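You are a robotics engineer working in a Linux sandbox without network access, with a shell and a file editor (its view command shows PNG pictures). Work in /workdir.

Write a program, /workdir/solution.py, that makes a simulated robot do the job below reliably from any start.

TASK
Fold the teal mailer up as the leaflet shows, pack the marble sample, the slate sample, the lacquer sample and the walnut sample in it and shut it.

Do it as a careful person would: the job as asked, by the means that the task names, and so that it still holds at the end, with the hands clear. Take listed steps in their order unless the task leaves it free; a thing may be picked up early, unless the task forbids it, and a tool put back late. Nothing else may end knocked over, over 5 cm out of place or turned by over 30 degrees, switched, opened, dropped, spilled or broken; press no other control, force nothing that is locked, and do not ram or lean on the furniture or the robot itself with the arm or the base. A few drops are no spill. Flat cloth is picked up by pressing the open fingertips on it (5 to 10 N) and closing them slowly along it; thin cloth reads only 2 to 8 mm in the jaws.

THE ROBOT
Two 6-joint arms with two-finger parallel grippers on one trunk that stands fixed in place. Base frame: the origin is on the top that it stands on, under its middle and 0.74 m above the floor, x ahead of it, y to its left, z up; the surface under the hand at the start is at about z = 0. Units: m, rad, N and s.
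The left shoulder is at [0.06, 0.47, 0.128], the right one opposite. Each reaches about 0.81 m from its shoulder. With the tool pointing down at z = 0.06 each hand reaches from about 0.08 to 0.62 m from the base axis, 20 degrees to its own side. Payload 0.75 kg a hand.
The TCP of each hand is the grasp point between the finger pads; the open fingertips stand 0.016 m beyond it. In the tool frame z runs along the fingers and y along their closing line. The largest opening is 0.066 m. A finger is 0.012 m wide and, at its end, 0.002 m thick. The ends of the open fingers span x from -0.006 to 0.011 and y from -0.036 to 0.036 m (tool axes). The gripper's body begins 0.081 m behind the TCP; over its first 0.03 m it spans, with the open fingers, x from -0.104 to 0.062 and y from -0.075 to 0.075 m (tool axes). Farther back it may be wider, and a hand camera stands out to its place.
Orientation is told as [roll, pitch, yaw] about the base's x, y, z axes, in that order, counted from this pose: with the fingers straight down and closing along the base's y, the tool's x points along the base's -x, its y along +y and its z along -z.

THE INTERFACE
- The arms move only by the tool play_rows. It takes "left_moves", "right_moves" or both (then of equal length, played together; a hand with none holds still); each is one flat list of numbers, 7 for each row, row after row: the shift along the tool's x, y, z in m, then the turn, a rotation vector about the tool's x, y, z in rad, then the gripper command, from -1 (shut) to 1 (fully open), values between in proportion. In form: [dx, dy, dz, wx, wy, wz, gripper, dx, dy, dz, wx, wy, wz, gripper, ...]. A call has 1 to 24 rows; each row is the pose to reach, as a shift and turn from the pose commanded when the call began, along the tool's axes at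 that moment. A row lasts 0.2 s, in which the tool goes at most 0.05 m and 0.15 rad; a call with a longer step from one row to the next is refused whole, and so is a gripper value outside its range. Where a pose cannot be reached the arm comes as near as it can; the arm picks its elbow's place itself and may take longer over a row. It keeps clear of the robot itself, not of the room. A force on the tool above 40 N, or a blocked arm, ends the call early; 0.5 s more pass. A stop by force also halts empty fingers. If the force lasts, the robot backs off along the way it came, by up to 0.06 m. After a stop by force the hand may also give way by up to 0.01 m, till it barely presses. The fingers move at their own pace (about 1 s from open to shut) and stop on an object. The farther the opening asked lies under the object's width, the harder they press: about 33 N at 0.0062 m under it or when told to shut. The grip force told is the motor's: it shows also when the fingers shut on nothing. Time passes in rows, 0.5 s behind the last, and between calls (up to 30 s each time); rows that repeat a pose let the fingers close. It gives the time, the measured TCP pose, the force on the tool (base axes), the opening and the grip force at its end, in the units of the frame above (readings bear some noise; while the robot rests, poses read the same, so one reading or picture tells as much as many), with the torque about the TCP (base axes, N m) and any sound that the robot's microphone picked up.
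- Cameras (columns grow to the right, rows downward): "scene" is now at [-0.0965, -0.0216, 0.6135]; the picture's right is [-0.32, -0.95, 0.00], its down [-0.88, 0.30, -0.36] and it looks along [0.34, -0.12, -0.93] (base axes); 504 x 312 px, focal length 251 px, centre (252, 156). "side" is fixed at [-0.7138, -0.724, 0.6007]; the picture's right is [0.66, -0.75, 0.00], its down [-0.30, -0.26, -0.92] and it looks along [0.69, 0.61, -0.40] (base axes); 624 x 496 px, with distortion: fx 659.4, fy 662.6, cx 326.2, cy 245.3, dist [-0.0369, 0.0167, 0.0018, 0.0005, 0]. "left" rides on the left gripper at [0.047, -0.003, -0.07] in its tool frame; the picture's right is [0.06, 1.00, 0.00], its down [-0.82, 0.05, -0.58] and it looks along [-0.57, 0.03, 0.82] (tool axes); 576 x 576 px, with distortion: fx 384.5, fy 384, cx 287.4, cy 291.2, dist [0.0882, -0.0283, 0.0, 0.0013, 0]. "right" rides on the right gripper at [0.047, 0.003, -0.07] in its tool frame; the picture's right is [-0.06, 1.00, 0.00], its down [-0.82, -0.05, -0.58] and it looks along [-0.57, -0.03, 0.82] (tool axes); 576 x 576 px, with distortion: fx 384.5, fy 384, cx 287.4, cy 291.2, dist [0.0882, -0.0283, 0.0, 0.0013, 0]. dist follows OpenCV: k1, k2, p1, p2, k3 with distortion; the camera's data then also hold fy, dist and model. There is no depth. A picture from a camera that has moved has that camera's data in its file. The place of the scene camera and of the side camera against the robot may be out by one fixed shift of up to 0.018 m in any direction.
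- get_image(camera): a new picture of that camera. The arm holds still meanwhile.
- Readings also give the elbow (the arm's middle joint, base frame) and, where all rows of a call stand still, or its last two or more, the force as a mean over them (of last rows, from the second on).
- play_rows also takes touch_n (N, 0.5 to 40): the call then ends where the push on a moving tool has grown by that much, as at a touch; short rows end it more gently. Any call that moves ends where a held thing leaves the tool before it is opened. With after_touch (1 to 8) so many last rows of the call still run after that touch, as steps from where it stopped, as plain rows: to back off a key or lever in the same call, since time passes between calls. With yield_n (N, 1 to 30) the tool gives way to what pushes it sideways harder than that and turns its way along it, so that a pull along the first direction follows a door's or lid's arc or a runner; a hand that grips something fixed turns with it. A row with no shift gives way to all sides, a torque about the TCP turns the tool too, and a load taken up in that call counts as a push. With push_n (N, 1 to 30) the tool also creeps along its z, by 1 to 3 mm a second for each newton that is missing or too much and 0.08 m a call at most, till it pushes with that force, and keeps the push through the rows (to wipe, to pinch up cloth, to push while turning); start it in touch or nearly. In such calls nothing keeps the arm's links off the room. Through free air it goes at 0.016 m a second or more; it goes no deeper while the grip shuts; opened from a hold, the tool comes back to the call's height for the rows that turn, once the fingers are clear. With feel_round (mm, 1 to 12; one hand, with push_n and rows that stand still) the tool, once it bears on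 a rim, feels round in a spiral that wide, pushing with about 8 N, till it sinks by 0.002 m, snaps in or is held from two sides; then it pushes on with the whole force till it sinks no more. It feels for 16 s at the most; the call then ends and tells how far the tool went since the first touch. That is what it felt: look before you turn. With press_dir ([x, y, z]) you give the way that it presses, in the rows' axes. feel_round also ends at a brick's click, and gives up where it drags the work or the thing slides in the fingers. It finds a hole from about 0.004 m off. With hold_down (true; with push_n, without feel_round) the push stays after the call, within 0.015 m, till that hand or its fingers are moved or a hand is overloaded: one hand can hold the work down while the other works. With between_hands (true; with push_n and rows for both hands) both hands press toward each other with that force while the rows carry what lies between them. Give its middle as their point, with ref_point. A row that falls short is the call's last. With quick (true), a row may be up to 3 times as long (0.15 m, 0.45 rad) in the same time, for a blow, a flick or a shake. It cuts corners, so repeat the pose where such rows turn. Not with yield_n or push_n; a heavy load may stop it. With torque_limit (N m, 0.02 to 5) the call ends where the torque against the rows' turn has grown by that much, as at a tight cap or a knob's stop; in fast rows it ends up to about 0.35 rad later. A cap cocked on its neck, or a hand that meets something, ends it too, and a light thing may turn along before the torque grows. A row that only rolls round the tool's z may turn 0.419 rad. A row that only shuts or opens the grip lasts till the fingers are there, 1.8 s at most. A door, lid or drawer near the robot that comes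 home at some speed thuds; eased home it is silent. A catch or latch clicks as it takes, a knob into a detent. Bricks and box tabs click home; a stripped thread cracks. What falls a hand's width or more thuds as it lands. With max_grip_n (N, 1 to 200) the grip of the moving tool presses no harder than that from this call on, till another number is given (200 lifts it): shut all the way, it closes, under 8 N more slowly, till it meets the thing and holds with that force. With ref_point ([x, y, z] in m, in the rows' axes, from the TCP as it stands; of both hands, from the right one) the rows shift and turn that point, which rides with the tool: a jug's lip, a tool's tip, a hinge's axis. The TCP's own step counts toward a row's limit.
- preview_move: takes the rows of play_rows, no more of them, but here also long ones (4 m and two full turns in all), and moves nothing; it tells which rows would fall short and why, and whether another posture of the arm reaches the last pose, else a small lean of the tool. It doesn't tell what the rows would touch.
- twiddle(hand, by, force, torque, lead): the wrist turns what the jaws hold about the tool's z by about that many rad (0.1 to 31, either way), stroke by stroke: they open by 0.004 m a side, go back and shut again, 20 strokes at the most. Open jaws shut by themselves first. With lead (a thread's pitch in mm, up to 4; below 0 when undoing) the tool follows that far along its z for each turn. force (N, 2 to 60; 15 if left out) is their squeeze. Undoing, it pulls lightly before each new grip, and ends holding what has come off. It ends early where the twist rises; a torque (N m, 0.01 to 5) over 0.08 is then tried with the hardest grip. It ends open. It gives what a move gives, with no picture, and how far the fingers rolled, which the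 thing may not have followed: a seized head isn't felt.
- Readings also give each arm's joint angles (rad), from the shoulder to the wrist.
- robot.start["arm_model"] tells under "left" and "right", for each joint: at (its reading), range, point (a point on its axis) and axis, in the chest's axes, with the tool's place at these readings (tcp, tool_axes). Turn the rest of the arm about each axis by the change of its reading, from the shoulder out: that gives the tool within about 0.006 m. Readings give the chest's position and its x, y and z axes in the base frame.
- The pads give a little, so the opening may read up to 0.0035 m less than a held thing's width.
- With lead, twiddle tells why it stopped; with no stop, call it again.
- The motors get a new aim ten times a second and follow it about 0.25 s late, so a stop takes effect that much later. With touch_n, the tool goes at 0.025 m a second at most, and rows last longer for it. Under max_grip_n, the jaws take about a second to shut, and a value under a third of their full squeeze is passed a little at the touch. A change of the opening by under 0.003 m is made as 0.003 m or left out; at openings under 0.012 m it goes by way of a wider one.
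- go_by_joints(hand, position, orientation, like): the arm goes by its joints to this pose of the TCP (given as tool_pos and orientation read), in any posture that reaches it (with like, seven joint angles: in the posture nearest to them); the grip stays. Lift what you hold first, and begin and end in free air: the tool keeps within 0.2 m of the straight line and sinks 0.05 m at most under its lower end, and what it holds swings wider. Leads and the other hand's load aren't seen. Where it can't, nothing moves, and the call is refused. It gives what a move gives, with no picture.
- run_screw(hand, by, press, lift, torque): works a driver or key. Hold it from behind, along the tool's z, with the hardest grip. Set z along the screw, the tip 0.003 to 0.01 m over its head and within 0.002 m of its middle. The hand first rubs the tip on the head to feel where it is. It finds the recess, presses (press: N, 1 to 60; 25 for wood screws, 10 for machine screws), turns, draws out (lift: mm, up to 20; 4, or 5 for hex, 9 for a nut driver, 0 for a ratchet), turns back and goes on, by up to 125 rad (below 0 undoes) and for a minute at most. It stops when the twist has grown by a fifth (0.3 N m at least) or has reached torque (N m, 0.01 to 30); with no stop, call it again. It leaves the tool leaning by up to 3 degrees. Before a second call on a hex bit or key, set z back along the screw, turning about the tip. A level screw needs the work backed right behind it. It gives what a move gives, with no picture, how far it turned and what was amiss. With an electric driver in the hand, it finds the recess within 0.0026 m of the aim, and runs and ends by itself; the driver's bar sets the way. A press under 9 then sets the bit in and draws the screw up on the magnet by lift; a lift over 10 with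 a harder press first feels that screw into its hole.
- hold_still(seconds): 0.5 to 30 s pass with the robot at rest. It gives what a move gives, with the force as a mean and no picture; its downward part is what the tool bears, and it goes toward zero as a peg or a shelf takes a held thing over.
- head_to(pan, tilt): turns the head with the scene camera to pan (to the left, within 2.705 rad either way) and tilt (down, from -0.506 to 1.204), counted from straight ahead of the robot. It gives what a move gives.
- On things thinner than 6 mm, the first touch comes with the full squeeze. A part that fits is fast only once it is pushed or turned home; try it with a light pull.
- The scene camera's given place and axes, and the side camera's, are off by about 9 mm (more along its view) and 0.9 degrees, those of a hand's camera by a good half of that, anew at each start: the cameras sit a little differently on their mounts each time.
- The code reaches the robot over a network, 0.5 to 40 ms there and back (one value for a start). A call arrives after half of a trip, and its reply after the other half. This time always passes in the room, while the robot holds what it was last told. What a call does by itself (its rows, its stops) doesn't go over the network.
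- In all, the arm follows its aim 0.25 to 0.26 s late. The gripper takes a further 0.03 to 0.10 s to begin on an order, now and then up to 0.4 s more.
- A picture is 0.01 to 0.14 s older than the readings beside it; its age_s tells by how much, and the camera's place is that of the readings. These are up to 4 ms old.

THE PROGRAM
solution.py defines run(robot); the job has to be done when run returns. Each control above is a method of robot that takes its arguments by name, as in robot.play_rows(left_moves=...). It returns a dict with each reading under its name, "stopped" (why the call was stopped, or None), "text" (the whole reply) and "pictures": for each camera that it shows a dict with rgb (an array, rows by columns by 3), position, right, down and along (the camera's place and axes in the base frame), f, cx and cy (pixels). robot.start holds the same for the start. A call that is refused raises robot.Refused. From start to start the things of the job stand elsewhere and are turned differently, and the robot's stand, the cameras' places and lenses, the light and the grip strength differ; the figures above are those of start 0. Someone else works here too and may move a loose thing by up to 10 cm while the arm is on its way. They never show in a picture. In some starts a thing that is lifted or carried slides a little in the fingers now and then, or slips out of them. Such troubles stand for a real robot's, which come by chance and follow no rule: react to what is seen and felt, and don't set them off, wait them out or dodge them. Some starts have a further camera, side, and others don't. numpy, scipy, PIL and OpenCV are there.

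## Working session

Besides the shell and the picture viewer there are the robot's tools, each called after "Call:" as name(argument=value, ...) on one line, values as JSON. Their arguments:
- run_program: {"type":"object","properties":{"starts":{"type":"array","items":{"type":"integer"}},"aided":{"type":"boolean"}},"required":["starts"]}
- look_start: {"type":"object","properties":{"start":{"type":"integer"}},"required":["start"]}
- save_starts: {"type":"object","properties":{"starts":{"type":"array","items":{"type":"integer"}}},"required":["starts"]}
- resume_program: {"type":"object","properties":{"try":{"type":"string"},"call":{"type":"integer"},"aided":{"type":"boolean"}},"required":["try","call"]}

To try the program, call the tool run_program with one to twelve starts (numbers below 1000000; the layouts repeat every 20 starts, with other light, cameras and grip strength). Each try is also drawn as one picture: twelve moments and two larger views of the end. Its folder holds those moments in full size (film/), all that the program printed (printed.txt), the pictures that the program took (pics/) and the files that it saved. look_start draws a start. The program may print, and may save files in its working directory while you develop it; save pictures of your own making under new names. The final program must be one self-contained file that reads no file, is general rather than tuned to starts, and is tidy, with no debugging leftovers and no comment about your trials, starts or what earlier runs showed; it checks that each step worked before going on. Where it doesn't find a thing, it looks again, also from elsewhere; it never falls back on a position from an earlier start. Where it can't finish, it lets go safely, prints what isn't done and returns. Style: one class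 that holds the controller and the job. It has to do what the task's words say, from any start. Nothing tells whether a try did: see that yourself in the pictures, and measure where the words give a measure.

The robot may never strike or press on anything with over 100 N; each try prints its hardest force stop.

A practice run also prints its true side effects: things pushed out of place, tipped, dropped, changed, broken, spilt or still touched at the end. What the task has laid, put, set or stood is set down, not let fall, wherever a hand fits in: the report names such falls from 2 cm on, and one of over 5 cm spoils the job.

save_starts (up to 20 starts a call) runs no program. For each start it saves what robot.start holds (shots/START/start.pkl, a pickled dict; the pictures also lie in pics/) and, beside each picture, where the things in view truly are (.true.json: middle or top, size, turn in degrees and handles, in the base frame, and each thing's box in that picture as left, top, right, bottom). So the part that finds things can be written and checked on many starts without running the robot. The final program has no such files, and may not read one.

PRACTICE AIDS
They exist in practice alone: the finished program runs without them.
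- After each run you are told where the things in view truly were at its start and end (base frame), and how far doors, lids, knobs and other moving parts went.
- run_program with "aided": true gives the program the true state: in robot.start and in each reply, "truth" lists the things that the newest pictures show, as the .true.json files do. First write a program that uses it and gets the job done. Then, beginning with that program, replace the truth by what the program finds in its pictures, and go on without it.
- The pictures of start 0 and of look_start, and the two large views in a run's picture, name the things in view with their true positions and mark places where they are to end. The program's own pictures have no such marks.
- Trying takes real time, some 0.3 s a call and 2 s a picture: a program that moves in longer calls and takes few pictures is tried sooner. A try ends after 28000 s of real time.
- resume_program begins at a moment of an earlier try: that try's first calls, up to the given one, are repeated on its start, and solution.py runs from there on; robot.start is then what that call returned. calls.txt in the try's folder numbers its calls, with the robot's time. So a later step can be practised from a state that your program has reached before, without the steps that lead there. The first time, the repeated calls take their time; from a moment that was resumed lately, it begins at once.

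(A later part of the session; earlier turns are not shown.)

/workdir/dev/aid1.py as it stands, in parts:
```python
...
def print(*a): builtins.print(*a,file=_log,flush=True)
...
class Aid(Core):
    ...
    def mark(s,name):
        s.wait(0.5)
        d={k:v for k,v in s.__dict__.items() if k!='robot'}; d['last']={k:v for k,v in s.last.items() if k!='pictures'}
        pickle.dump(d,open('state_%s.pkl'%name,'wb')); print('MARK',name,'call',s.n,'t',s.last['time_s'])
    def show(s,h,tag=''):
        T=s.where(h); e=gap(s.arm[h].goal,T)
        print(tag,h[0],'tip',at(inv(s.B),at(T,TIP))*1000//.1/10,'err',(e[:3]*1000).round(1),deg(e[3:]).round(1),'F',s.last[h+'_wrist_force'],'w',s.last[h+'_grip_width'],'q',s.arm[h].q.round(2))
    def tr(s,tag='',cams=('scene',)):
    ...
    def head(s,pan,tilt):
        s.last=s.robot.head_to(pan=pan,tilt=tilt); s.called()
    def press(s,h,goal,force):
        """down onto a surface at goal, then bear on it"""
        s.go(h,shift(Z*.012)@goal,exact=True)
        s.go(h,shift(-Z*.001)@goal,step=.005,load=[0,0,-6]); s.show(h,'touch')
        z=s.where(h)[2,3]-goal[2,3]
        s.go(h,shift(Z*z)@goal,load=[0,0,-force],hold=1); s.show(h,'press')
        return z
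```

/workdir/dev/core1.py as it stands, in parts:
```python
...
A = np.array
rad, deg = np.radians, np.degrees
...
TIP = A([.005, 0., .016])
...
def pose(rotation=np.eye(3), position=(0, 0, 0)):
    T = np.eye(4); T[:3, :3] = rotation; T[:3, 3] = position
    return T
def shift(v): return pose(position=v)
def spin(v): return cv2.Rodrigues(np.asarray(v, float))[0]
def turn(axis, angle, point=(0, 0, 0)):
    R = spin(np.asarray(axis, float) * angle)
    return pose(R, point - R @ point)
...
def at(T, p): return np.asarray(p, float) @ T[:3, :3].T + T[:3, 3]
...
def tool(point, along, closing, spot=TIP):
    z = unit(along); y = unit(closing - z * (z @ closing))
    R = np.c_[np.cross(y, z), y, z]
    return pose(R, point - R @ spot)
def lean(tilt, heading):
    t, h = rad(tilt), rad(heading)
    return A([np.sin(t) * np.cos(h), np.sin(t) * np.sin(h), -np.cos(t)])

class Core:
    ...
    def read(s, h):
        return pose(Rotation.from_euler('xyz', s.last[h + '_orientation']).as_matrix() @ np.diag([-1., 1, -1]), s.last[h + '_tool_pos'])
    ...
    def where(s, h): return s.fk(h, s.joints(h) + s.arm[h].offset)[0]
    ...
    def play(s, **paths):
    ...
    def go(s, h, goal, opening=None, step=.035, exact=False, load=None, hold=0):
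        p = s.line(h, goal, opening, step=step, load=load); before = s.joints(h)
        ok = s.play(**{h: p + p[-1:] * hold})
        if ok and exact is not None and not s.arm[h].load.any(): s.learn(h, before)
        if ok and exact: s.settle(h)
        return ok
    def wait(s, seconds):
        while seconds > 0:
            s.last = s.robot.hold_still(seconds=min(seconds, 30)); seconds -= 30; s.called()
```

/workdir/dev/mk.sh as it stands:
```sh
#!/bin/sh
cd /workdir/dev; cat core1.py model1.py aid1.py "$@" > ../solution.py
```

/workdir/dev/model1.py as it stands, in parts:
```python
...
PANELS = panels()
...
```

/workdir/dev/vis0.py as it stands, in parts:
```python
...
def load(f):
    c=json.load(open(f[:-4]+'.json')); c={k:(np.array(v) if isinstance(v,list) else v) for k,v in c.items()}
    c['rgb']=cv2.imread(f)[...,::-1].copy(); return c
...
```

```bash
cd /workdir; cut -c1-220 runs/017_start0/log.txt | grep -v '^ *\[' | head -70
```

```text
TR start t 1.6 [0.125, 0.146, 0.002] -2.4 tilt 0 {}
touch r tip [ 33.6 -31.7   4.4] err [-1.3 -1.5  2.6] [-0.4 -0.   0.4] F [-1.1, -9.6, 16.7] w 0.0 q [1.28 0.61 1.59 0.84 0.42 2.2 ]
press r tip [ 33.6 -31.5   4.5] err [-1.3 -1.3  0.1] [-0.5 -0.5  0.4] F [-0.3, 2.2, 14.2] w 0.0 q [1.28 0.6  1.59 0.83 0.42 2.21]
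TR held t 12.2 [0.125, 0.148, 0.002] -2.5 tilt 0 {}
 l tip [-129.9   62.    43.8] err [ 6.2  1.6 -1.1] [ 0.9 -1.2  0. ] F [1.3, 1.1, 1.4] w 0.0102 q [ 2.31  0.28  2.11 -0.6   1.44  0.98]
touch l tip [-140.4   59.4    4.3] err [-4.1 -0.2  1. ] [-0.3  0.9 -0.2] F [-4.0, 2.7, 19.2] w 0.0087 q [ 2.31  0.38  2.12 -0.62  1.34  1.06]
press l tip [-140.4   59.3    4.3] err [-4.1 -0.3  0. ] [-0.3  0.9 -0.2] F [-4.0, -0.3, 15.1] w 0.0087 q [ 2.31  0.38  2.12 -0.62  1.34  1.06]
slid l tip [-122.2   61.2    5.1] err [-1.9  1.4  0.6] [-0.   0.2 -0.1] F [-15.4, -0.3, 12.0] w 0.0102 q [ 2.27  0.36  2.16 -0.65  1.31  1.05]
TR slid t 23.9 [0.125, 0.148, 0.002] -2.4 tilt 0 {}
lift l tip [-77.4  65.   56.1] err [ 1.8  4.6 -7.3] [0.7 0.5 1.2] F [-3.4, -4.0, -1.7] w 0.0102 q [ 2.17  0.14  2.22 -0.69  1.39  0.89]
TR lift t 27.8 [0.129, 0.149, 0.002] -4.3 tilt 0 {}
TR off t 28.8 [0.129, 0.149, 0.002] -4.3 tilt 0 {}
```

```bash
cd /workdir/dev; cat > exp18.py <<'EOF'
def run(robot):
    s=Aid(robot); s.head(0.5,1.2); s.tr('start'); B=s.B
    hold=B@tool(A([.035,.03,.003]),lean(45,105),X)
    s.go('right',shift([0,-.15,.15])@hold,0); s.go('right',shift([0,0,.05])@hold)
    s.press('right',hold,22); s.tr('held'); B=s.B
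    s.go('left',B@tool(A([.0,.18,.2]),-Z,X+Y),.01)
    s.mark('held')
    for tilt,w,push in((50,.01,7),(50,.0,7),(60,.016,7),(35,.016,7)):
        print('-----',tilt,w,push)
        spot=TIP-Y*(w/2+.001); al=lean(tilt,0); B=s.B
        P=lambda u,z:B@tool(A([u,.05,z]),al,X,spot)
        s.go('left',P(-.140,.06),w)
        z=s.press('left',P(-.140,0),5)
        s.go('left',P(-.124,z),step=.005,load=[push,0,-5]); s.show('left','slid'); s.tr('slid',('left',))
        r=.0627
        for t in rad([0,3,6,10,15,22]):
            s.play(left=[(P(-.0613-r*np.cos(t),z+r*np.sin(t)),None,push*A([np.cos(t),0,-np.sin(t)]))]); s.show('left','%.0f'%deg(t)); s.tr('lift',('left',))
        s.go('left',shift([-.02,0,.02])@s.arm['left'].goal,load=[0,0,0]); s.tr('off',('scene','left'))
EOF
./mk.sh exp18.py; python fake.py | grep -c miss
```

```text
0
```

Call:
run_program(starts=[0], aided=true)

```text
start 0: the program ran to its end; ended at 65 s after 103 calls; force stops 0; side effects: mailer is still touched; picture: runs/018_start0/film.png
truly, at the start (base frame, m): teal mailer middle [0.125, 0.146, 0.002], turned -92.0 degrees; marble sample middle [0.141, -0.23, 0.014], turned 179.0 degrees; teal mailer inside top [0.129, 0.146, 0.003], turned -92.0 degrees; slate sample middle [0.056, -0.318, 0.014], turned 179.0 degrees; lacquer sample middle [0.063, -0.225, 0.014], turned 173.0 degrees; walnut sample middle [0.134, -0.324, 0.014], turned 173.0 degrees; fingertip towel middle [0.454, 0.679, 0.019], its own corners [[0.475, 0.755, 0.003], [0.546, 0.674, 0.003], [0.334, 0.617, 0.003], [0.465, 0.736, 0.029]], 33% lying open; teal mailer left lid wing middle [0.315, 0.249, 0.002], turned to 0.0 degrees (shut 90.0, open 0.0); blue pyjama top middle [0.324, -0.4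, 0.029], its own corners (two of the hem, then the upper outer ends) [[0.372, -0.42, 0.002], [0.306, -0.414, 0.001], [0.238, -0.42, 0.001], [0.389, -0.362, 0.001]], the middle of its top edge [0.269, -0.385, 0.022], 20% lying open; fingertip towel middle [0.28, 0.71, 0.023], its own corners [[0.336, 0.695, 0.003], [0.292, 0.608, 0.003], [0.227, 0.621, 0.003], [0.358, 0.745, 0.003]], 27% lying open; teal mailer left back ear middle [0.222, 0.265, 0.002], turned to 0.0 degrees (shut 90.0, open 0.0); teal mailer left inner wall middle [0.133, 0.345, 0.002], turned to 0.0 degrees (shut 90.0, open 0.0); teal mailer left wall top middle [0.132, 0.311, 0.002], turned to 0.0 degrees (shut 90.0, open 0.0); sample board middle [0.098, -0.274, 0.005], turned 176.0 degrees; teal mailer left outer wall middle [0.13, 0.276, 0.002], turned to 0.0 degrees (shut 90.0, open 0.0); teal mailer tuck flap middle [0.397, 0.135, 0.002], turned to -0.0 degrees (shut 90.0, open 0.0)
truly, at the end (base frame, m): teal mailer middle [0.127, 0.146, 0.002], turned -93.0 degrees; marble sample middle [0.141, -0.23, 0.014], turned 179.0 degrees; teal mailer inside top [0.131, 0.145, 0.003], turned -93.0 degrees; slate sample middle [0.056, -0.318, 0.014], turned 179.0 degrees; lacquer sample middle [0.063, -0.225, 0.014], turned 173.0 degrees; walnut sample middle [0.134, -0.324, 0.014], turned 173.0 degrees; teal mailer back wall middle [0.22, 0.141, 0.002], turned to 0.1 degrees (shut 90.0, open 0.0); teal mailer front wall middle [0.034, 0.151, 0.004], turned to 5.2 degrees (shut 90.0, open 0.0); teal mailer left front ear middle [0.042, 0.273, 0.004], turned to -0.2 degrees (shut 90.0, open 0.0); teal mailer left back ear middle [0.225, 0.263, 0.002], turned to 0.1 degrees (shut 90.0, open 0.0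); teal mailer left outer wall middle [0.134, 0.275, 0.002], turned to 0.4 degrees (shut 90.0, open 0.0); teal mailer lid middle [0.311, 0.136, 0.002], turned to -0.1 degrees (shut 90.0, open 0.0); teal mailer right back ear middle [0.212, 0.018, 0.002], turned to 0.1 degrees (shut 90.0, open 0.0); teal mailer right outer wall middle [0.12, 0.016, 0.002], turned to 0.1 degrees (shut 90.0, open 0.0); teal mailer left wall top middle [0.136, 0.31, 0.002], turned to -0.1 degrees (shut 90.0, open 0.0); teal mailer left lid wing middle [0.318, 0.246, 0.002], turned to 0.0 degrees (shut 90.0, open 0.0)
truly, parts that move: teal mailer left lid wing turns from 90 (shut) to 0 (open) degrees: 0 at the start, 0 to 0 on the way, 0 at the end; teal mailer left back ear turns from 90 (shut) to 0 (open) degrees: 0 at the start, 0 to 0.1 on the way, 0.1 at the end; teal mailer left inner wall turns from 90 (shut) to 0 (open) degrees: 0 at the start, 0 to 0 on the way, 0 at the end; teal mailer left wall top turns from 90 (shut) to 0 (open) degrees: 0 at the start, -0.1 to 0 on the way, -0.1 at the end; teal mailer left outer wall turns from 90 (shut) to 0 (open) degrees: 0 at the start, 0 to 0.4 on the way, 0.4 at the end; teal mailer tuck flap turns from 90 (shut) to 0 (open) degrees: -0 at the start, -0 to -0 on the way, -0 at the end; teal mailer right back ear turns from 90 (shut) to 0 (open) degrees: 0 at the start, 0 to 0.1 on the way, 0.1 at the end; teal mailer right outer wall turns from 90 (shut) to 0 (open) degrees: 0 at the start, 0 to 0.2 on the way, 0.1 at the end
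```

```bash
cd /workdir; cut -c1-220 runs/018_start0/log.txt | sed 's/ q \[.*//; s/tilt 0//' | head -90
```

```text
TR start t 1.6 [0.125, 0.146, 0.002] -2.4  {}
touch r tip [34.5 32.2  4.6] err [-0.3  2.2  2.5] [ 0.5 -0.4  0.5] F [1.0, 0.6, 8.8] w 0.0
press r tip [35.2 31.4  4.4] err [ 0.3  1.4 -0.1] [-0.  -1.   0.5] F [2.4, 9.4, 17.7] w 0.0
TR held t 12.4 [0.125, 0.148, 0.002] -2.4  {}
MARK held call 13 t 15.8
----- 50 0.01 7
touch l tip [-140.8   49.3    4.2] err [-4.5 -0.5  0.7] [-0.3  0.5  0.1] F [-0.2, 2.6, 16.2] w 0.0087
press l tip [-140.7   49.3    4.3] err [-4.4 -0.5  0.1] [-0.3  0.5  0.1] F [-0.1, 1.9, 10.7] w 0.009
slid l tip [-122.    50.7    5.1] err [-1.9  0.9  0.8] [-0.3 -0.2 -0.3] F [-10.5, -1.1, 7.3] w 0.0102
TR slid t 24.3 [0.125, 0.147, 0.002] -2.5  {}
0 l tip [-121.    51.1    5.4] err [-1.  1.  1.] [-0.3 -0.4 -0.3] F [-10.3, -1.6, -0.3] w 0.0111
TR lift t 25.1 [0.125, 0.147, 0.002] -2.5  {}
3 l tip [-120.5   51.2    6.6] err [-0.6  1.1 -1.2] [-0.1 -0.6 -0.5] F [-10.0, -1.7, -4.5] w 0.0114
TR lift t 25.8 [0.125, 0.147, 0.002] -2.6  {'fwa': 1.0}
6 l tip [-120.8   51.3    8.7] err [-0.4  1.4 -2.3] [-0.  -0.7 -0.5] F [-10.6, -1.6, -3.5] w 0.0114
TR lift t 26.5 [0.125, 0.147, 0.002] -2.6  {'fwa': 3.1}
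10 l tip [-120.6   51.3   12. ] err [-0.8  1.5 -3.3] [-0.  -0.8 -0.6] F [-9.8, -1.0, -4.6] w 0.0114
TR lift t 27.3 [0.126, 0.147, 0.002] -2.7  {'fwa': 6.1}
15 l tip [-120.    51.4   17. ] err [-1.1  1.3 -3.6] [ 0.1 -0.6 -0.4] F [-9.0, -2.4, -4.8] w 0.0114
TR lift t 28.0 [0.126, 0.147, 0.002] -2.7  {'fwa': 10.7}
22 l tip [-118.8   51.6   23.1] err [-2.3  1.6 -4.8] [ 0.1 -0.3 -0.4] F [-10.7, -2.6, -5.6] w 0.0114
TR lift t 28.9 [0.126, 0.147, 0.002] -2.7  {'fwa': 15.2}
TR off t 29.7 [0.126, 0.147, 0.002] -2.7  {}
----- 50 0.0 7
touch l tip [-140.5   51.4    0.1] err [-1.   1.5  0.5] [ 0.2  0.3 -0.1] F [-3.3, 1.7, 16.6] w 0.0
press l tip [-140.5   51.4    0.1] err [-1.   1.5  0. ] [ 0.2  0.3 -0.1] F [-4.7, 1.2, 12.9] w 0.0
slid l tip [-125.6   50.6    0.6] err [-2.1  0.9  0.4] [-0.1  0.1 -0.3] F [-13.8, -2.4, 4.0] w 0.0
TR slid t 36.0 [0.126, 0.147, 0.002] -2.7  {}
0 l tip [-125.3   50.7    0.8] err [-1.8  1.   0.6] [-0.1  0.1 -0.4] F [-12.8, -1.9, -3.6] w 0.0
TR lift t 36.7 [0.126, 0.147, 0.002] -2.9  {}
3 l tip [-125.4   50.4    2.1] err [-1.7  1.1 -1.4] [-0.1 -0.1 -0.3] F [-13.2, -1.6, -3.9] w 0.0
TR lift t 37.4 [0.126, 0.147, 0.002] -2.8  {'fwa': 1.8}
6 l tip [-125.2   50.3    5.1] err [-1.5  1.  -1.6] [-0.2 -0.1 -0.4] F [-13.2, -3.3, -3.5] w 0.0
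TR lift t 38.2 [0.126, 0.147, 0.002] -2.8  {'fwa': 4.6}
10 l tip [-124.5   50.3    9.5] err [-1.4  0.9 -1.6] [-0.2 -0.3 -0.5] F [-11.8, -2.5, -4.4] w 0.0
TR lift t 38.9 [0.126, 0.147, 0.002] -2.8  {'fwa': 8.4}
15 l tip [-123.8   50.5   14.1] err [-1.7  1.1 -2.3] [-0.2  0.  -0.6] F [-12.1, -1.5, -3.6] w 0.0
TR lift t 39.6 [0.126, 0.147, 0.002] -2.9  {'fwa': 12.9}
22 l tip [-122.    50.6   20.3] err [-2.2  1.5 -3.3] [-0.2  0.1 -0.6] F [-11.5, -3.5, -5.1] w 0.0
TR lift t 40.4 [0.127, 0.147, 0.002] -3.1  {'fwa': 18.3}
TR off t 41.2 [0.127, 0.147, 0.002] -3.2  {'fwa': 2.0}
----- 60 0.016 7
touch l tip [-136.1   53.5    7.5] err [-0.3  3.5  0.8] [0.3 0.6 0.4] F [-4.3, 3.9, 16.4] w 0.0144
press l tip [-136.    53.5    7.7] err [-0.2  3.4  0.2] [0.3 0.3 0.4] F [0.1, 4.4, 11.0] w 0.0147
slid l tip [-121.    52.1    7.8] err [-1.3  2.2  0.3] [0.1 0.3 0.1] F [-7.7, -2.3, 1.4] w 0.0156
TR slid t 48.8 [0.127, 0.147, 0.002] -3.2  {'fwa': 2.0}
0 l tip [-112.8   51.1    9.3] err [6.8 0.5 1.6] [ 0.2 -0.4  0.9] F [-2.8, -0.9, -0.9] w 0.0162
TR lift t 49.5 [0.127, 0.147, 0.002] -3.2  {'fwa': 6.9}
3 l tip [-110.6   51.5   11. ] err [ 8.9  0.7 -0.1] [ 0.3 -0.9  1.2] F [-3.7, -1.8, -4.2] w 0.0162
TR lift t 50.3 [0.127, 0.147, 0.002] -3.2  {'fwa': 8.6}
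6 l tip [-110.2   51.9   12. ] err [ 9.   1.1 -2.4] [ 0.4 -1.2  1.2] F [-4.1, -3.4, -6.2] w 0.0162
TR lift t 51.0 [0.127, 0.147, 0.002] -3.2  {'fwa': 9.7}
10 l tip [-109.8   51.9   15.3] err [ 8.9  0.8 -3.5] [ 0.5 -1.2  1.2] F [-3.2, -1.5, -7.0] w 0.0165
TR lift t 51.7 [0.127, 0.147, 0.002] -3.2  {'fwa': 12.7}
15 l tip [-109.    51.9   20.3] err [ 8.5  0.9 -3.7] [ 0.7 -0.9  1.1] F [-3.9, -1.9, -6.7] w 0.0165
TR lift t 52.5 [0.127, 0.147, 0.002] -3.2 tilt 1 {'fwa': 15.0, 'bwa': 0.9}
22 l tip [-107.9   51.8   25.5] err [ 7.1  0.9 -5.8] [ 0.8 -0.6  1. ] F [-2.9, -2.2, -7.3] w 0.0165
TR lift t 53.2 [0.127, 0.147, 0.004] -3.2 tilt 2 {'fwa': 16.8, 'bwa': 1.9}
TR off t 54.0 [0.127, 0.146, 0.002] -3.1  {'fwa': 2.8}
----- 35 0.016 7
touch l tip [-134.1   51.5    4.7] err [-1.2  1.4  0.6] [0.4 0.5 0.5] F [-3.1, 2.5, 14.8] w 0.0153
press l tip [-134.1   51.5    4.7] err [-1.3  1.5  0. ] [0.1 0.4 0.4] F [-4.7, 0.8, 13.0] w 0.0153
slid l tip [-115.1   51.2    5.5] err [1.5 1.2 0.8] [-0.  -0.5 -0.2] F [-8.7, -2.7, -1.3] w 0.0165
TR slid t 59.6 [0.127, 0.146, 0.002] -3.1  {'fwa': 4.8, 'rfe': 0.6}
0 l tip [-112.4   51.3    6.4] err [4.1 1.1 1.5] [ 0.2 -1.  -0.3] F [-9.0, -0.6, -3.0] w 0.0171
TR lift t 60.4 [0.127, 0.146, 0.002] -3.2  {'fwa': 8.0, 'rfe': 0.6}
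3 l tip [-112.3   51.     9.1] err [4.3 1.1 0.9] [ 0.1 -1.1 -0.3] F [-7.5, -1.9, -4.4] w 0.0168
TR lift t 61.1 [0.127, 0.146, 0.002] -3.2  {'fwa': 10.4, 'rfe': 0.6}
6 l tip [-111.5   51.    11.6] err [4.7 1.1 0.1] [ 0.3 -1.4 -0.6] F [-7.1, 1.1, -5.5] w 0.0171
TR lift t 61.8 [0.127, 0.146, 0.002] -3.2  {'fwa': 12.6, 'rfe': 0.6}
10 l tip [-111.    51.    15.3] err [ 4.6  1.  -0.6] [ 0.6 -1.6 -0.3] F [-5.8, 1.1, -7.4] w 0.0168
TR lift t 62.6 [0.127, 0.146, 0.002] -3.2  {'fwa': 16.0, 'rfe': 0.6}
15 l tip [-109.8   51.2   20.6] err [ 4.7  1.2 -0.6] [ 0.3 -1.3 -0. ] F [-4.0, 0.0, -6.4] w 0.0168
TR lift t 63.3 [0.127, 0.146, 0.002] -3.1 tilt 1 {'fwa': 18.8, 'bwa': 0.9}
22 l tip [-108.    51.4   26. ] err [ 4.2  1.1 -2.4] [ 0.6 -1.2  0. ] F [-3.8, 1.6, -7.8] w 0.0168
TR lift t 64.1 [0.127, 0.146, 0.003] -3.0 tilt 1 {'fwa': 23.3, 'bwa': 1.1}
TR off t 64.9 [0.127, 0.146, 0.002] -3.1  {'fwa': 5.2}
```

```bash
cd /workdir/dev; cat > lay.py <<'EOF'
import json,glob,numpy as np,cv2
exec(open('core1.py').read()+open('model1.py').read())
tiles=[]
for k in range(20):
    T={}
    for f in glob.glob(f'../shots/{k}/pics/*.true.json')+glob.glob(f'../shots/{k}/*.true.json'):
        j=json.load(open(f)); j=j if isinstance(j,list) else j.get('things',j)
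        for t in j: T[t['name']+(str(t['centre']) if 'towel' in t['name'] else '')]=t
    im=np.full((300,380,3),255,np.uint8); px=lambda P:np.c_[190+(0.1-np.atleast_2d(P)[:,1])*320,240-np.atleast_2d(P)[:,0]*320].astype(np.int32)
    m=T['teal mailer']; B=pose(spin(Z*rad(m['yaw']+90)),m['centre'])
    for n,p in PANELS.items(): cv2.fillPoly(im,[px(at(B,np.c_[p.outline,0*p.outline[:,0]]))],(160,160,0))
    o=[]
    for n,t in T.items():
        if 'teal' in n or 'size' not in t or 'centre' not in t: continue
        a,b=t['size'][:2]; C=at(pose(spin(Z*rad(t.get('yaw',0))),t['centre']),A([[a,b,0],[-a,b,0],[-a,-b,0],[a,-b,0]])/2)
        cv2.polylines(im,[px(C)],True,(0,0,200) if 'leaf' in n else (0,0,0))
        if 'leaf' in n: o.append('leaf xmin %.3f y %.2f..%.2f'%(C[:,0].min(),C[:,1].min(),C[:,1].max()))
        if 'board' in n: o.append('board ymax %.3f x %.2f..%.2f'%(C[:,1].max(),C[:,0].min(),C[:,0].max()))
    for c,r in(((0,0),.045),((.06,.47),.11),((.06,-.47),.11)): cv2.circle(im,tuple(px(A(c))[0].tolist()),int(r*320),(90,90,90),1)
    cv2.putText(im,str(k),(5,20),0,.6,(0,0,0),2); tiles.append(im); print(k,m['centre'][:2],m['yaw']+90,*sorted(o))
cv2.imwrite('../pics/lay.png',np.vstack([np.hstack(tiles[i:i+5]) for i in range(0,20,5)]))
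EOF
python lay.py
```

```text
0 [0.125, 0.146] -2.0 board ymax -0.168 x 0.01..0.19
1 [0.065, 0.177] 5.0 board ymax -0.066 x -0.02..0.19 leaf xmin 0.400 y 0.01..0.46
2 [0.103, 0.174] -13.0 board ymax -0.061 x 0.13..0.32 leaf xmin 0.413 y -0.06..0.38
3 [0.12, 0.161] -16.0 leaf xmin 0.371 y -0.20..0.26
4 [0.047, 0.176] -23.0 board ymax -0.048 x 0.08..0.28 leaf xmin 0.357 y -0.12..0.32
5 [0.035, 0.182] 18.0 board ymax -0.064 x 0.10..0.29 leaf xmin 0.448 y -0.17..0.25
6 [0.119, 0.174] -28.0 leaf xmin 0.427 y -0.06..0.36
7 [0.047, 0.174] -17.0 board ymax -0.065 x -0.02..0.20 leaf xmin 0.433 y 0.00..0.44
8 [0.07, 0.159] 0.0 leaf xmin 0.400 y -0.04..0.40
9 [0.108, 0.172] 11.0 leaf xmin 0.422 y -0.12..0.33
10 [0.126, 0.152] -13.0 leaf xmin 0.438 y -0.11..0.31
11 [0.132, 0.177] -16.0 board ymax -0.137 x 0.00..0.24 leaf xmin 0.425 y -0.10..0.34
12 [0.109, 0.161] 2.0 leaf xmin 0.402 y -0.02..0.42
13 [0.139, 0.148] -16.0 leaf xmin 0.447 y -0.19..0.24
14 [0.101, 0.172] -2.0 board ymax -0.100 x -0.01..0.23 leaf xmin 0.425 y -0.04..0.40
15 [0.112, 0.177] -27.0 leaf xmin 0.382 y -0.06..0.40
16 [0.149, 0.155] -12.0 board ymax -0.180 x -0.02..0.17 leaf xmin 0.422 y -0.09..0.36
17 [0.041, 0.184] -19.0 board ymax -0.122 x -0.06..0.20 leaf xmin 0.390 y -0.03..0.42
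18 [0.113, 0.184] 13.0 board ymax -0.077 x 0.09..0.32 leaf xmin 0.452 y 0.00..0.42
19 [0.13, 0.177] 33.0 leaf xmin 0.376 y -0.13..0.32
```

View /workdir/pics/lay.png

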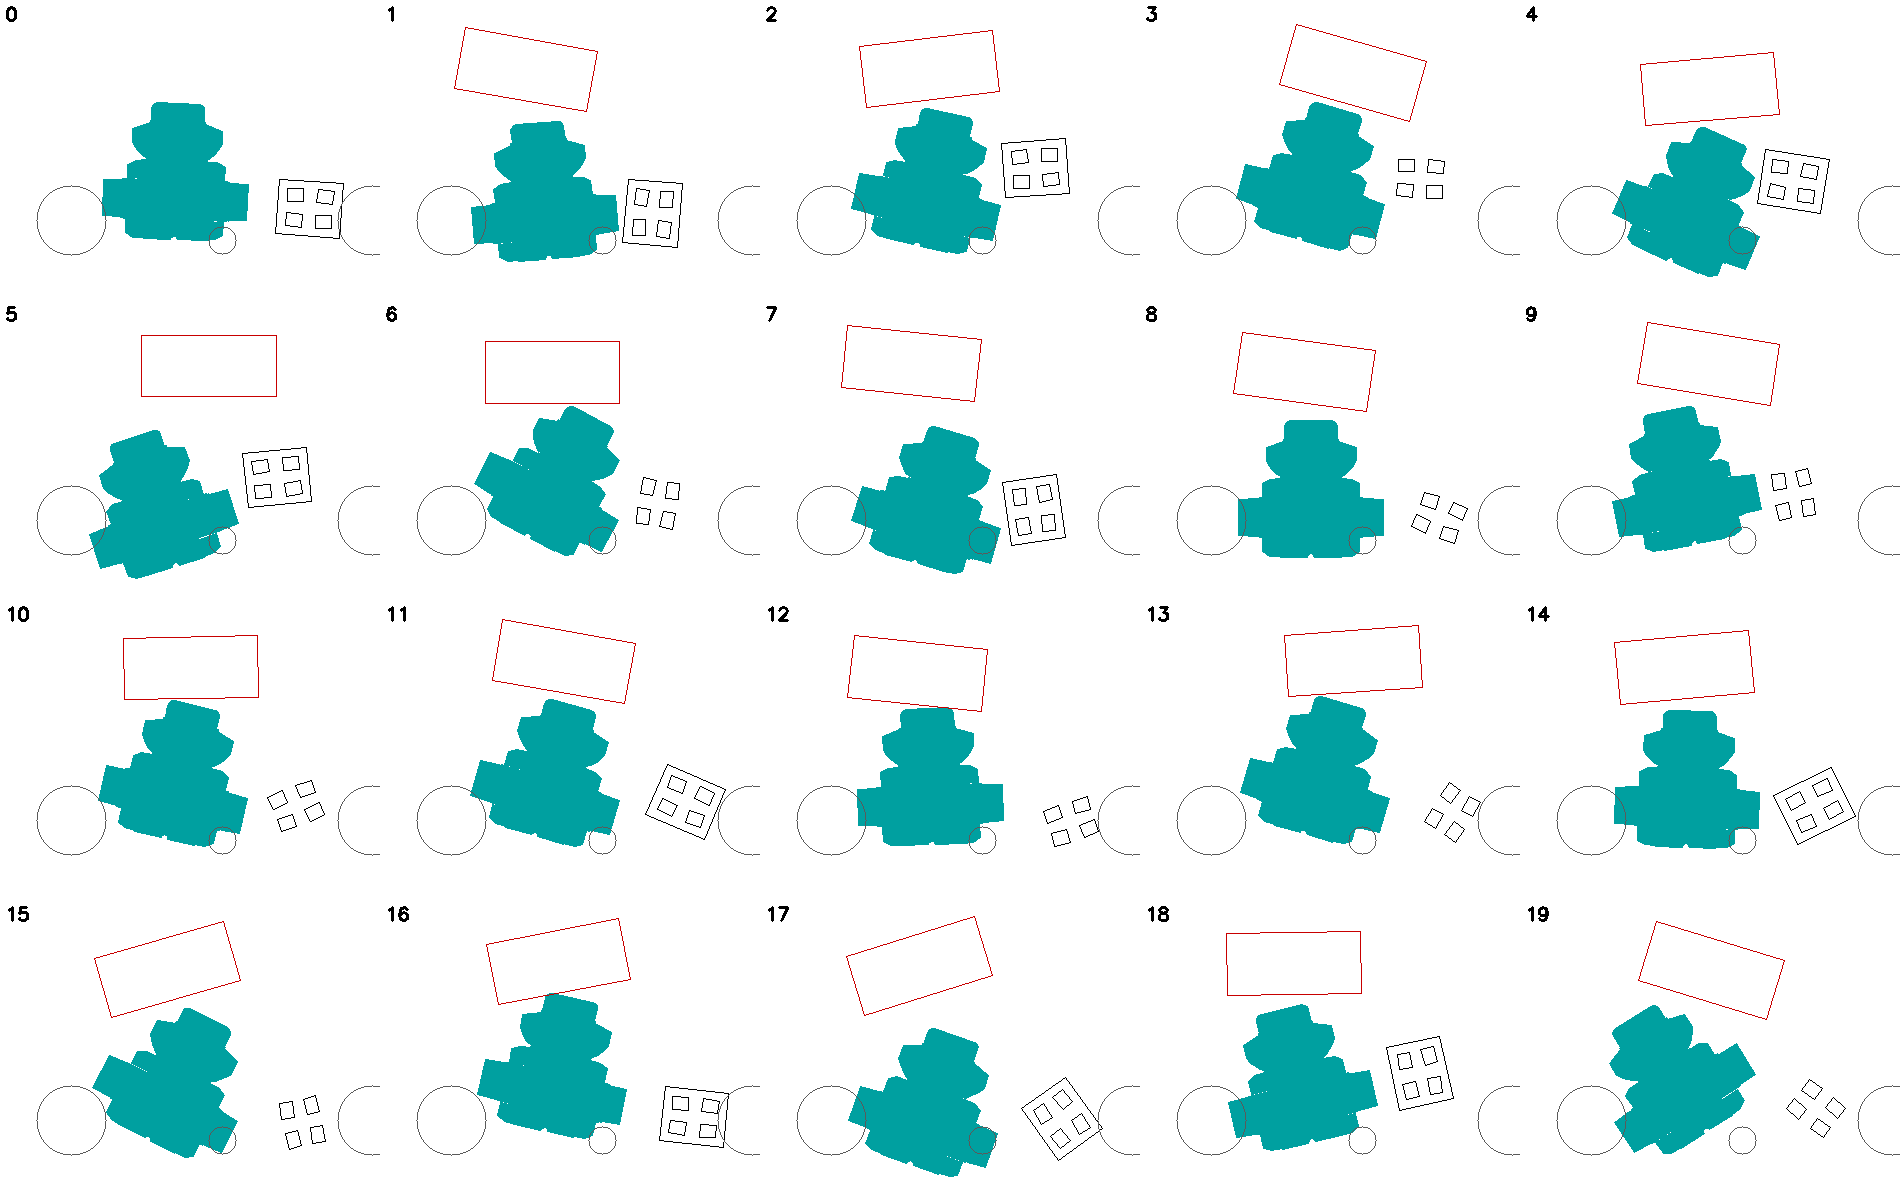

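```bash
cd /workdir/dev; cat > exp19.py <<'EOF'
def run(robot):
    s=Aid(robot); s.head(0.5,1.2); s.tr('start'); B=s.B
    hold=B@tool(A([.0,.02,.003]),lean(45,115),X)
    s.go('right',shift([0,-.15,.15])@hold,0); s.go('right',shift([0,0,.05])@hold)
    s.press('right',hold,22); s.tr('held'); B=s.B
    w=.0; push=7
    s.go('left',B@tool(A([.0,.18,.2]),-Z,X+Y),w)
    spot=TIP-Y*(w/2+.001); al=lean(55,0)
    P=lambda u,z:B@tool(A([u,.05,z]),al,X,spot)
    s.go('left',P(-.140,.06),w)
    z=s.press('left',P(-.140,0),5)
    s.go('left',P(-.124,z),step=.005,load=[push,0,-5]); s.show('left','slid')
    r=.0627
    s.play(left=[(P(-.0613-r*np.cos(t),z+r*np.sin(t)),None,push*A([np.cos(t),0,-np.sin(t)])+2*A([np.sin(t),0,np.cos(t)])*min(1,t*3)) for t in rad(np.linspace(0,60,24))]); s.show('left','lift'); s.tr('lift',('scene','left'))
    s.go('left',shift([-.02,0,.03])@s.arm['left'].goal,load=[0,0,0]); s.tr('off',('scene','left')); B=s.B
    if s.ang.get('front wall',0)<10: return
    s.mark('lifted')
    G=lambda t,r=.033:B@turn(Y,rad(t),A([-.0613,0,.0015]))@tool(A([-.0613-r,.04,.0015]),X,Z)
    s.go('left',G(48,.09),.04,exact=True); s.go('left',G(48),step=.015,exact=True); s.show('left'); s.go('left',G(48),0,hold=5); s.show('left','grip')
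    s.go('right',shift([0,-.01,.03])@hold,load=[0,0,0]); s.go('right',shift([0,-.2,.15])@hold); s.tr('gripped')
    s.mark('gripped')
    cur=48
    for top,dwell in((100,0),(100,10),(100,30),(100,90),(145,0),(145,30),(145,90)):
        s.play(left=[(G(t),None,[0,0,-6]) for t in np.linspace(cur,top,12)]); s.wait(dwell); s.show('left'); s.tr('at %d dwell %d'%(top,dwell),('scene','left'))
        cur=top*.6
        s.play(left=[(G(t),None,[0,0,0]) for t in np.linspace(top,cur,10)]+[(G(cur),.04,None)]*5); s.tr('   released',('scene','left'))
        s.go('left',G(cur),0,hold=5)
EOF
./mk.sh exp19.py; python fake.py | grep -c miss
```

```text
0
```

Call:
run_program(starts=[0], aided=true)

```text
start 0: the program ran to its end; ended at 30 s after 26 calls; force stops 0; side effects: mailer is still touched; picture: runs/019_start0/film.png
truly, at the start (base frame, m): teal mailer middle [0.125, 0.146, 0.002], turned -92.0 degrees; marble sample middle [0.141, -0.23, 0.014], turned 179.0 degrees; teal mailer inside top [0.129, 0.146, 0.003], turned -92.0 degrees; slate sample middle [0.056, -0.318, 0.014], turned 179.0 degrees; lacquer sample middle [0.063, -0.225, 0.014], turned 173.0 degrees; walnut sample middle [0.134, -0.324, 0.014], turned 173.0 degrees; fingertip towel middle [0.454, 0.679, 0.019], its own corners [[0.475, 0.755, 0.003], [0.546, 0.674, 0.003], [0.334, 0.617, 0.003], [0.465, 0.736, 0.029]], 33% lying open; teal mailer left lid wing middle [0.315, 0.249, 0.002], turned to 0.0 degrees (shut 90.0, open 0.0); blue pyjama top middle [0.324, -0.4, 0.029], its own corners (two of the hem, then the upper outer ends) [[0.372, -0.42, 0.002], [0.306, -0.414, 0.001], [0.238, -0.42, 0.001], [0.389, -0.362, 0.001]], the middle of its top edge [0.269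, -0.385, 0.022], 20% lying open; fingertip towel middle [0.28, 0.71, 0.023], its own corners [[0.336, 0.695, 0.003], [0.292, 0.608, 0.003], [0.227, 0.621, 0.003], [0.358, 0.745, 0.003]], 27% lying open; teal mailer left back ear middle [0.222, 0.265, 0.002], turned to 0.0 degrees (shut 90.0, open 0.0); teal mailer left inner wall middle [0.133, 0.345, 0.002], turned to 0.0 degrees (shut 90.0, open 0.0); teal mailer left wall top middle [0.132, 0.311, 0.002], turned to 0.0 degrees (shut 90.0, open 0.0); sample board middle [0.098, -0.274, 0.005], turned 176.0 degrees; teal mailer left outer wall middle [0.13, 0.276, 0.002], turned to 0.0 degrees (shut 90.0, open 0.0); teal mailer tuck flap middle [0.397, 0.135, 0.002], turned to -0.0 degrees (shut 90.0, open 0.0)
truly, at the end (base frame, m): teal mailer middle [0.125, 0.148, 0.002], turned -93.0 degrees; marble sample middle [0.141, -0.23, 0.014], turned 179.0 degrees; teal mailer inside top [0.129, 0.148, 0.003], turned -93.0 degrees; slate sample middle [0.056, -0.318, 0.014], turned 179.0 degrees; lacquer sample middle [0.063, -0.225, 0.014], turned 173.0 degrees; walnut sample middle [0.134, -0.324, 0.014], turned 173.0 degrees; teal mailer back wall middle [0.219, 0.144, 0.002], turned to 0.0 degrees (shut 90.0, open 0.0); teal mailer front wall middle [0.033, 0.152, 0.005], turned to 6.4 degrees (shut 90.0, open 0.0); teal mailer left front ear middle [0.04, 0.274, 0.005], turned to 0.0 degrees (shut 90.0, open 0.0); teal mailer left outer wall middle [0.131, 0.278, 0.002], turned to 0.1 degrees (shut 90.0, open 0.0); teal mailer right outer wall middle [0.12, 0.018, 0.002], turned to 0.0 degrees (shut 90.0, open 0.0); teal mailer left back ear middle [0.223, 0.266, 0.002], turned to 0.0 degrees (shut 90.0, open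 0.0); teal mailer right back ear middle [0.212, 0.021, 0.002], turned to 0.0 degrees (shut 90.0, open 0.0); teal mailer right front ear middle [0.028, 0.03, 0.005], turned to -0.4 degrees (shut 90.0, open 0.0); teal mailer left wall top middle [0.133, 0.313, 0.002], turned to -0.0 degrees (shut 90.0, open 0.0); teal mailer right wall top middle [0.118, -0.017, 0.002], turned to -0.0 degrees (shut 90.0, open 0.0)
truly, parts that move: teal mailer left lid wing turns from 90 (shut) to 0 (open) degrees: 0 at the start, 0 to 0 on the way, 0 at the end; teal mailer left back ear turns from 90 (shut) to 0 (open) degrees: 0 at the start, 0 to 0 on the way, 0 at the end; teal mailer left inner wall turns from 90 (shut) to 0 (open) degrees: 0 at the start, 0 to 0 on the way, 0 at the end; teal mailer left wall top turns from 90 (shut) to 0 (open) degrees: 0 at the start, 0 to 0 on the way, -0 at the end; teal mailer left outer wall turns from 90 (shut) to 0 (open) degrees: 0 at the start, 0 to 0.1 on the way, 0.1 at the end; teal mailer tuck flap turns from 90 (shut) to 0 (open) degrees: -0 at the start, -0 to -0 on the way, -0 at the end; teal mailer right wall top turns from 90 (shut) to 0 (open) degrees: 0 at the start, 0 to 0 on the way, -0 at the end; teal mailer right outer wall turns from 90 (shut) to 0 (open) degrees: 0 at the start, 0 to 0 on the way, 0 at the end
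```

```bash
cd /workdir; cut -c1-220 runs/019_start0/log.txt | sed 's/ q \[.*//; s/tilt 0//' | head -90
```

```text
TR start t 1.6 [0.125, 0.146, 0.002] -2.4  {}
touch r tip [-1.  18.   4.3] err [-1.  -1.8  2.4] [-0.2  0.1  0.4] F [-0.4, -9.5, 16.2] w 0.0
press r tip [-1.  18.2  4.2] err [-1.  -1.6 -0. ] [-0.3 -1.1  0.8] F [0.0, 4.5, 23.1] w 0.0
TR held t 12.4 [0.125, 0.148, 0.002] -2.4  {}
touch l tip [-141.2   51.9    0.2] err [-1.6  1.9  0.5] [0.2 0.4 0.3] F [-2.4, 1.6, 16.7] w 0.0
press l tip [-141.2   51.9    0.2] err [-1.6  1.9  0. ] [0.2 0.4 0.2] F [-3.8, 0.9, 14.7] w 0.0
slid l tip [-125.7   51.8    0.2] err [-2.1  2.  -0.1] [ 0.  -0.  -0.2] F [-11.0, -1.3, 6.2] w 0.0
lift l tip [-87.   53.6  50.8] err [ 5.2  3.  -4. ] [ 0.9 -0.7  1.2] F [-4.8, -4.3, -1.8] w 0.0
TR lift t 29.4 [0.125, 0.148, 0.002] -2.7  {'fwa': 6.4}
TR off t 30.4 [0.125, 0.148, 0.002] -2.7  {'fwa': 6.4}
```

```bash
cd /workdir/dev; python - <<'EOF'
s=open('exp19.py').read()
s=s.replace("np.linspace(0,60,24)","np.linspace(0,27,14)").replace("<10: return","<2: return").replace("push=7","push=9")
a=s.index("    s.go('left',G(48,.09)"); b=s.index("    s.go('right',shift([0,-.01,.03])")
s=s[:a]+'''    w=.02; spot=TIP-Y*(w/2+.001)
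    P=lambda u,z:B@tool(A([u,.04,z]),al,X,spot)
    s.go('left',P(-.138,.012),w,exact=True); s.go('left',P(-.136,z),step=.005,load=[0,0,-3]); s.go('left',P(-.098,z),step=.006,load=[2,0,-3]); s.show('left','under'); s.tr('under',('scene','left'))
    s.go('left',G(48)@shift(Y*.009),step=.008,load=[0,0,0]); s.show('left'); s.tr('up',('scene','left'))
    s.play(left=[(G(48)@shift(Y*.009*k),w*k,None) for k in (.7,.4,0,0,0,0)]); s.show('left','grip')
'''+s[b:]
open('exp20.py','w').write(s)
EOF
./mk.sh exp20.py; python fake.py | grep -c miss
```

```text
0
```

Call:
run_program(starts=[0], aided=true)

```text
start 0: the program ran to its end; ended at 362 s after 100 calls; force stops 0; side effects: none; picture: runs/020_start0/film.png
truly, at the start (base frame, m): teal mailer middle [0.125, 0.146, 0.002], turned -92.0 degrees; marble sample middle [0.141, -0.23, 0.014], turned 179.0 degrees; teal mailer inside top [0.129, 0.146, 0.003], turned -92.0 degrees; slate sample middle [0.056, -0.318, 0.014], turned 179.0 degrees; lacquer sample middle [0.063, -0.225, 0.014], turned 173.0 degrees; walnut sample middle [0.134, -0.324, 0.014], turned 173.0 degrees; fingertip towel middle [0.454, 0.679, 0.019], its own corners [[0.475, 0.755, 0.003], [0.546, 0.674, 0.003], [0.334, 0.617, 0.003], [0.465, 0.736, 0.029]], 33% lying open; teal mailer left lid wing middle [0.315, 0.249, 0.002], turned to 0.0 degrees (shut 90.0, open 0.0); blue pyjama top middle [0.324, -0.4, 0.029], its own corners (two of the hem, then the upper outer ends) [[0.372, -0.42, 0.002], [0.306, -0.414, 0.001], [0.238, -0.42, 0.001], [0.389, -0.362, 0.001]], the middle of its top edge [0.269, -0.385, 0.022], 20% lying open; fingertip towel middle [0.28, 0.71, 0.023], its own corners [[0.336, 0.695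, 0.003], [0.292, 0.608, 0.003], [0.227, 0.621, 0.003], [0.358, 0.745, 0.003]], 27% lying open; teal mailer left back ear middle [0.222, 0.265, 0.002], turned to 0.0 degrees (shut 90.0, open 0.0); teal mailer left inner wall middle [0.133, 0.345, 0.002], turned to 0.0 degrees (shut 90.0, open 0.0); teal mailer left wall top middle [0.132, 0.311, 0.002], turned to 0.0 degrees (shut 90.0, open 0.0); sample board middle [0.098, -0.274, 0.005], turned 176.0 degrees; teal mailer left outer wall middle [0.13, 0.276, 0.002], turned to 0.0 degrees (shut 90.0, open 0.0); teal mailer tuck flap middle [0.397, 0.135, 0.002], turned to -0.0 degrees (shut 90.0, open 0.0)
truly, at the end (base frame, m): teal mailer middle [0.162, 0.123, 0.002], turned -107.0 degrees; marble sample middle [0.141, -0.23, 0.014], turned 179.0 degrees; teal mailer inside top [0.166, 0.121, 0.003], turned -107.0 degrees; slate sample middle [0.056, -0.318, 0.014], turned 179.0 degrees; lacquer sample middle [0.063, -0.225, 0.014], turned 173.0 degrees; walnut sample middle [0.134, -0.324, 0.014], turned 173.0 degrees; teal mailer front wall middle [0.074, 0.149, 0.01], turned to 15.8 degrees (shut 90.0, open 0.0); teal mailer left front ear middle [0.111, 0.266, 0.01], turned to -0.0 degrees (shut 90.0, open 0.0); teal mailer left outer wall middle [0.2, 0.247, 0.002], turned to -0.0 degrees (shut 90.0, open 0.0); teal mailer right front ear middle [0.039, 0.032, 0.01], turned to -0.0 degrees (shut 90.0, open 0.0); teal mailer right wall top middle [0.114, -0.035, 0.002], turned to 0.7 degrees (shut 90.0, open 0.0); teal mailer right inner wall middle [0.103, -0.068, 0.002], turned to 0.3 degrees (shut 90.0, open 0.0); teal mailer right outer wall middle [0.124, -0.002, 0.002], turned to 0.2 degrees (shut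 90.0, open 0.0); teal mailer left wall top middle [0.21, 0.28, 0.002], turned to 0.1 degrees (shut 90.0, open 0.0); teal mailer right back ear middle [0.214, -0.021, 0.003], turned to 1.1 degrees (shut 90.0, open 0.0); teal mailer left inner wall middle [0.22, 0.313, 0.002], turned to 0.1 degrees (shut 90.0, open 0.0)
truly, parts that move: teal mailer left lid wing turns from 90 (shut) to 0 (open) degrees: 0 at the start, 0 to 0 on the way, 0 at the end; teal mailer left back ear turns from 90 (shut) to 0 (open) degrees: 0 at the start, 0 to 0 on the way, 0 at the end; teal mailer left inner wall turns from 90 (shut) to 0 (open) degrees: 0 at the start, 0 to 0.1 on the way, 0.1 at the end; teal mailer left wall top turns from 90 (shut) to 0 (open) degrees: 0 at the start, 0 to 0.1 on the way, 0.1 at the end; teal mailer left outer wall turns from 90 (shut) to 0 (open) degrees: 0 at the start, -0.1 to 0 on the way, -0 at the end; teal mailer tuck flap turns from 90 (shut) to 0 (open) degrees: -0 at the start, -0 to -0 on the way, -0 at the end; teal mailer right wall top turns from 90 (shut) to 0 (open) degrees: 0 at the start, 0 to 0.7 on the way, 0.7 at the end; teal mailer right outer wall turns from 90 (shut) to 0 (open) degrees: 0 at the start, 0 to 3.8 on the way, 0.2 at the end
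```

```bash
cd /workdir; cut -c1-220 runs/020_start0/log.txt | sed 's/ q \[.*//; s/tilt 0//' | tail -n +7 | head -90
```

```text
slid l tip [-125.3   52.6    0.4] err [-1.8  2.7  0. ] [ 0.1 -0.4 -0.2] F [-15.3, -0.6, 5.5] w 0.0
lift l tip [-119.    52.7   25.3] err [-2.4  3.  -3.6] [ 0.1 -0.7 -0.5] F [-12.9, -1.9, -5.1] w 0.0
TR lift t 27.4 [0.126, 0.147, 0.002] -2.9  {'fwa': 23.4}
TR off t 28.4 [0.126, 0.147, 0.002] -2.9  {'fwa': 4.9}
MARK lifted call 27 t 29.4
under l tip [-97.9  39.6   9.5] err [-6.2  0.2  1.1] [-0.3  0.5 -0.6] F [-10.3, -1.0, 3.6] w 0.0198
TR under t 34.8 [0.126, 0.147, 0.002] -2.9  {'fwa': 12.6}
 l tip [-87.3  41.2  21.1] err [-10.4   1.7 -10.8] [ 0.5  0.6 -1.1] F [-10.8, -9.9, -25.8] w 0.0231
TR up t 36.7 [0.127, 0.147, 0.002] -3.2  {'fwa': 30.3, 'rfe': -2.2}
grip l tip [-90.3  42.3  20. ] err [-5.8  3.2 -5.9] [ 1.1  0.7 -1.2] F [-3.4, 3.5, -12.8] w 0.0078
TR gripped t 41.3 [0.132, 0.145, 0.008] -5.9 tilt 4 {'fwa': 31.0, 'rfe': 1.4, 'rowa': 3.8, 'rbe': 3.5}
MARK gripped call 42 t 42.3
 l tip [-76.   41.6  28.4] err [-12.7   3.7  -5.5] [ 0.4 -1.5 -5.3] F [-14.1, 1.6, -3.0] w 0.0273
TR at 100 dwell 0 t 45.4 [0.151, 0.131, 0.005] -14.3 tilt 2 {'fwa': 34.3, 'rwat': 0.7, 'rowa': 3.2, 'rbe': 2.1, 'bwa': 2.3}
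TR    released t 49.3 [0.147, 0.125, 0.007] -14.4 tilt 2 {'fwa': 17.2, 'rwat': 0.7, 'rowa': 0.6, 'rbe': 1.1}
 l tip [-84.3  49.5  30. ] err [ 4.5  3.4 -4. ] [ 0.9 -1.2 -0. ] F [-2.0, 3.3, -0.4] w 0.0
TR at 100 dwell 10 t 65.3 [0.162, 0.123, 0.002] -17.0  {'fwa': 15.8, 'rwat': 0.7, 'rbe': 1.1, 'bwa': 1.6}
TR    released t 69.5 [0.162, 0.123, 0.002] -17.0  {'fwa': 15.8, 'rwat': 0.7, 'rbe': 1.1}
 l tip [-100.3   41.9   29.8] err [ 5.4  2.1 -4.1] [ 0.6 -1.2 -0.2] F [0.2, 0.3, 0.0] w 0.0
TR at 100 dwell 30 t 105.0 [0.162, 0.123, 0.002] -17.0  {'fwa': 15.8, 'rwat': 0.7, 'rbe': 1.1, 'bwa': 1.6}
TR    released t 109.2 [0.162, 0.123, 0.002] -17.0  {'fwa': 15.8, 'rwat': 0.7, 'rbe': 1.1}
 l tip [-100.1   42.5   29.5] err [ 5.8  2.6 -4.5] [ 0.8 -1.  -0. ] F [0.4, 1.0, -0.6] w 0.0
TR at 100 dwell 90 t 205.8 [0.162, 0.123, 0.002] -17.0  {'fwa': 15.8, 'rwat': 0.7, 'rbe': 1.1, 'bwa': 1.6}
TR    released t 210.0 [0.162, 0.123, 0.002] -17.0  {'fwa': 15.8, 'rwat': 0.7, 'rbe': 1.1}
 l tip [-78.   50.6  12.7] err [ 7.9  5.  -7.2] [ 0.5 -2.5 -0.4] F [-3.7, 3.2, 1.1] w 0.0
TR at 145 dwell 0 t 215.0 [0.162, 0.123, 0.002] -17.0  {'fwa': 15.8, 'bwa': 1.6, 'rwat': 0.7}
TR    released t 219.2 [0.162, 0.123, 0.002] -17.0  {'fwa': 15.8, 'rwat': 0.7, 'rbe': 1.1}
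 l tip [-76.4  47.6  12.3] err [ 8.6  1.8 -7.6] [ 0.1 -2.3 -0.1] F [-0.9, 0.9, 0.5] w 0.0
TR at 145 dwell 30 t 255.0 [0.162, 0.123, 0.002] -17.0  {'fwa': 15.8, 'bwa': 1.6, 'rwat': 0.7}
TR    released t 259.1 [0.162, 0.123, 0.002] -17.0  {'fwa': 15.8, 'rwat': 0.7, 'rbe': 1.1}
 l tip [-75.7  46.8  11.4] err [ 9.   0.8 -8.5] [ 0.2 -2.2 -0.1] F [-0.3, 0.5, -0.2] w 0.0
TR at 145 dwell 90 t 355.7 [0.162, 0.123, 0.002] -17.0  {'fwa': 15.8, 'bwa': 1.6, 'rwat': 0.7}
TR    released t 359.9 [0.162, 0.123, 0.002] -17.0  {'fwa': 15.8, 'rwat': 0.7, 'rbe': 1.1}
```

```bash
cd /workdir/dev; python - <<'EOF'
s=open('exp20.py').read()
s=s.replace("    s.press('right',hold,22); s.tr('held'); B=s.B","""    z=s.press('right',hold,10)
    hold=shift([0,.055,0])@hold; s.go('right',shift(Z*z)@hold,step=.008,load=[0,5,-10]); s.show('right','dragged'); s.tr('dragged')
    s.go('right',s.where('right'),load=[0,0,-22],hold=1); s.tr('held'); B=s.B""")
s=s.replace("B@tool(A([.0,.18,.2])","B@tool(A([.02,.10,.2])").replace("u,.05,z","u,.035,z")
s=s.replace("    s.mark('gripped')","    s.mark('gripped')\n    if s.ang['front wall']<38: return")
s=s.replace("        cur=top*.6","        if s.ang['front wall']<80: return\n        cur=top*.6")
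open('exp21.py','w').write(s)
EOF
./mk.sh exp21.py; python fake.py | grep -c miss
```

```text
0
```

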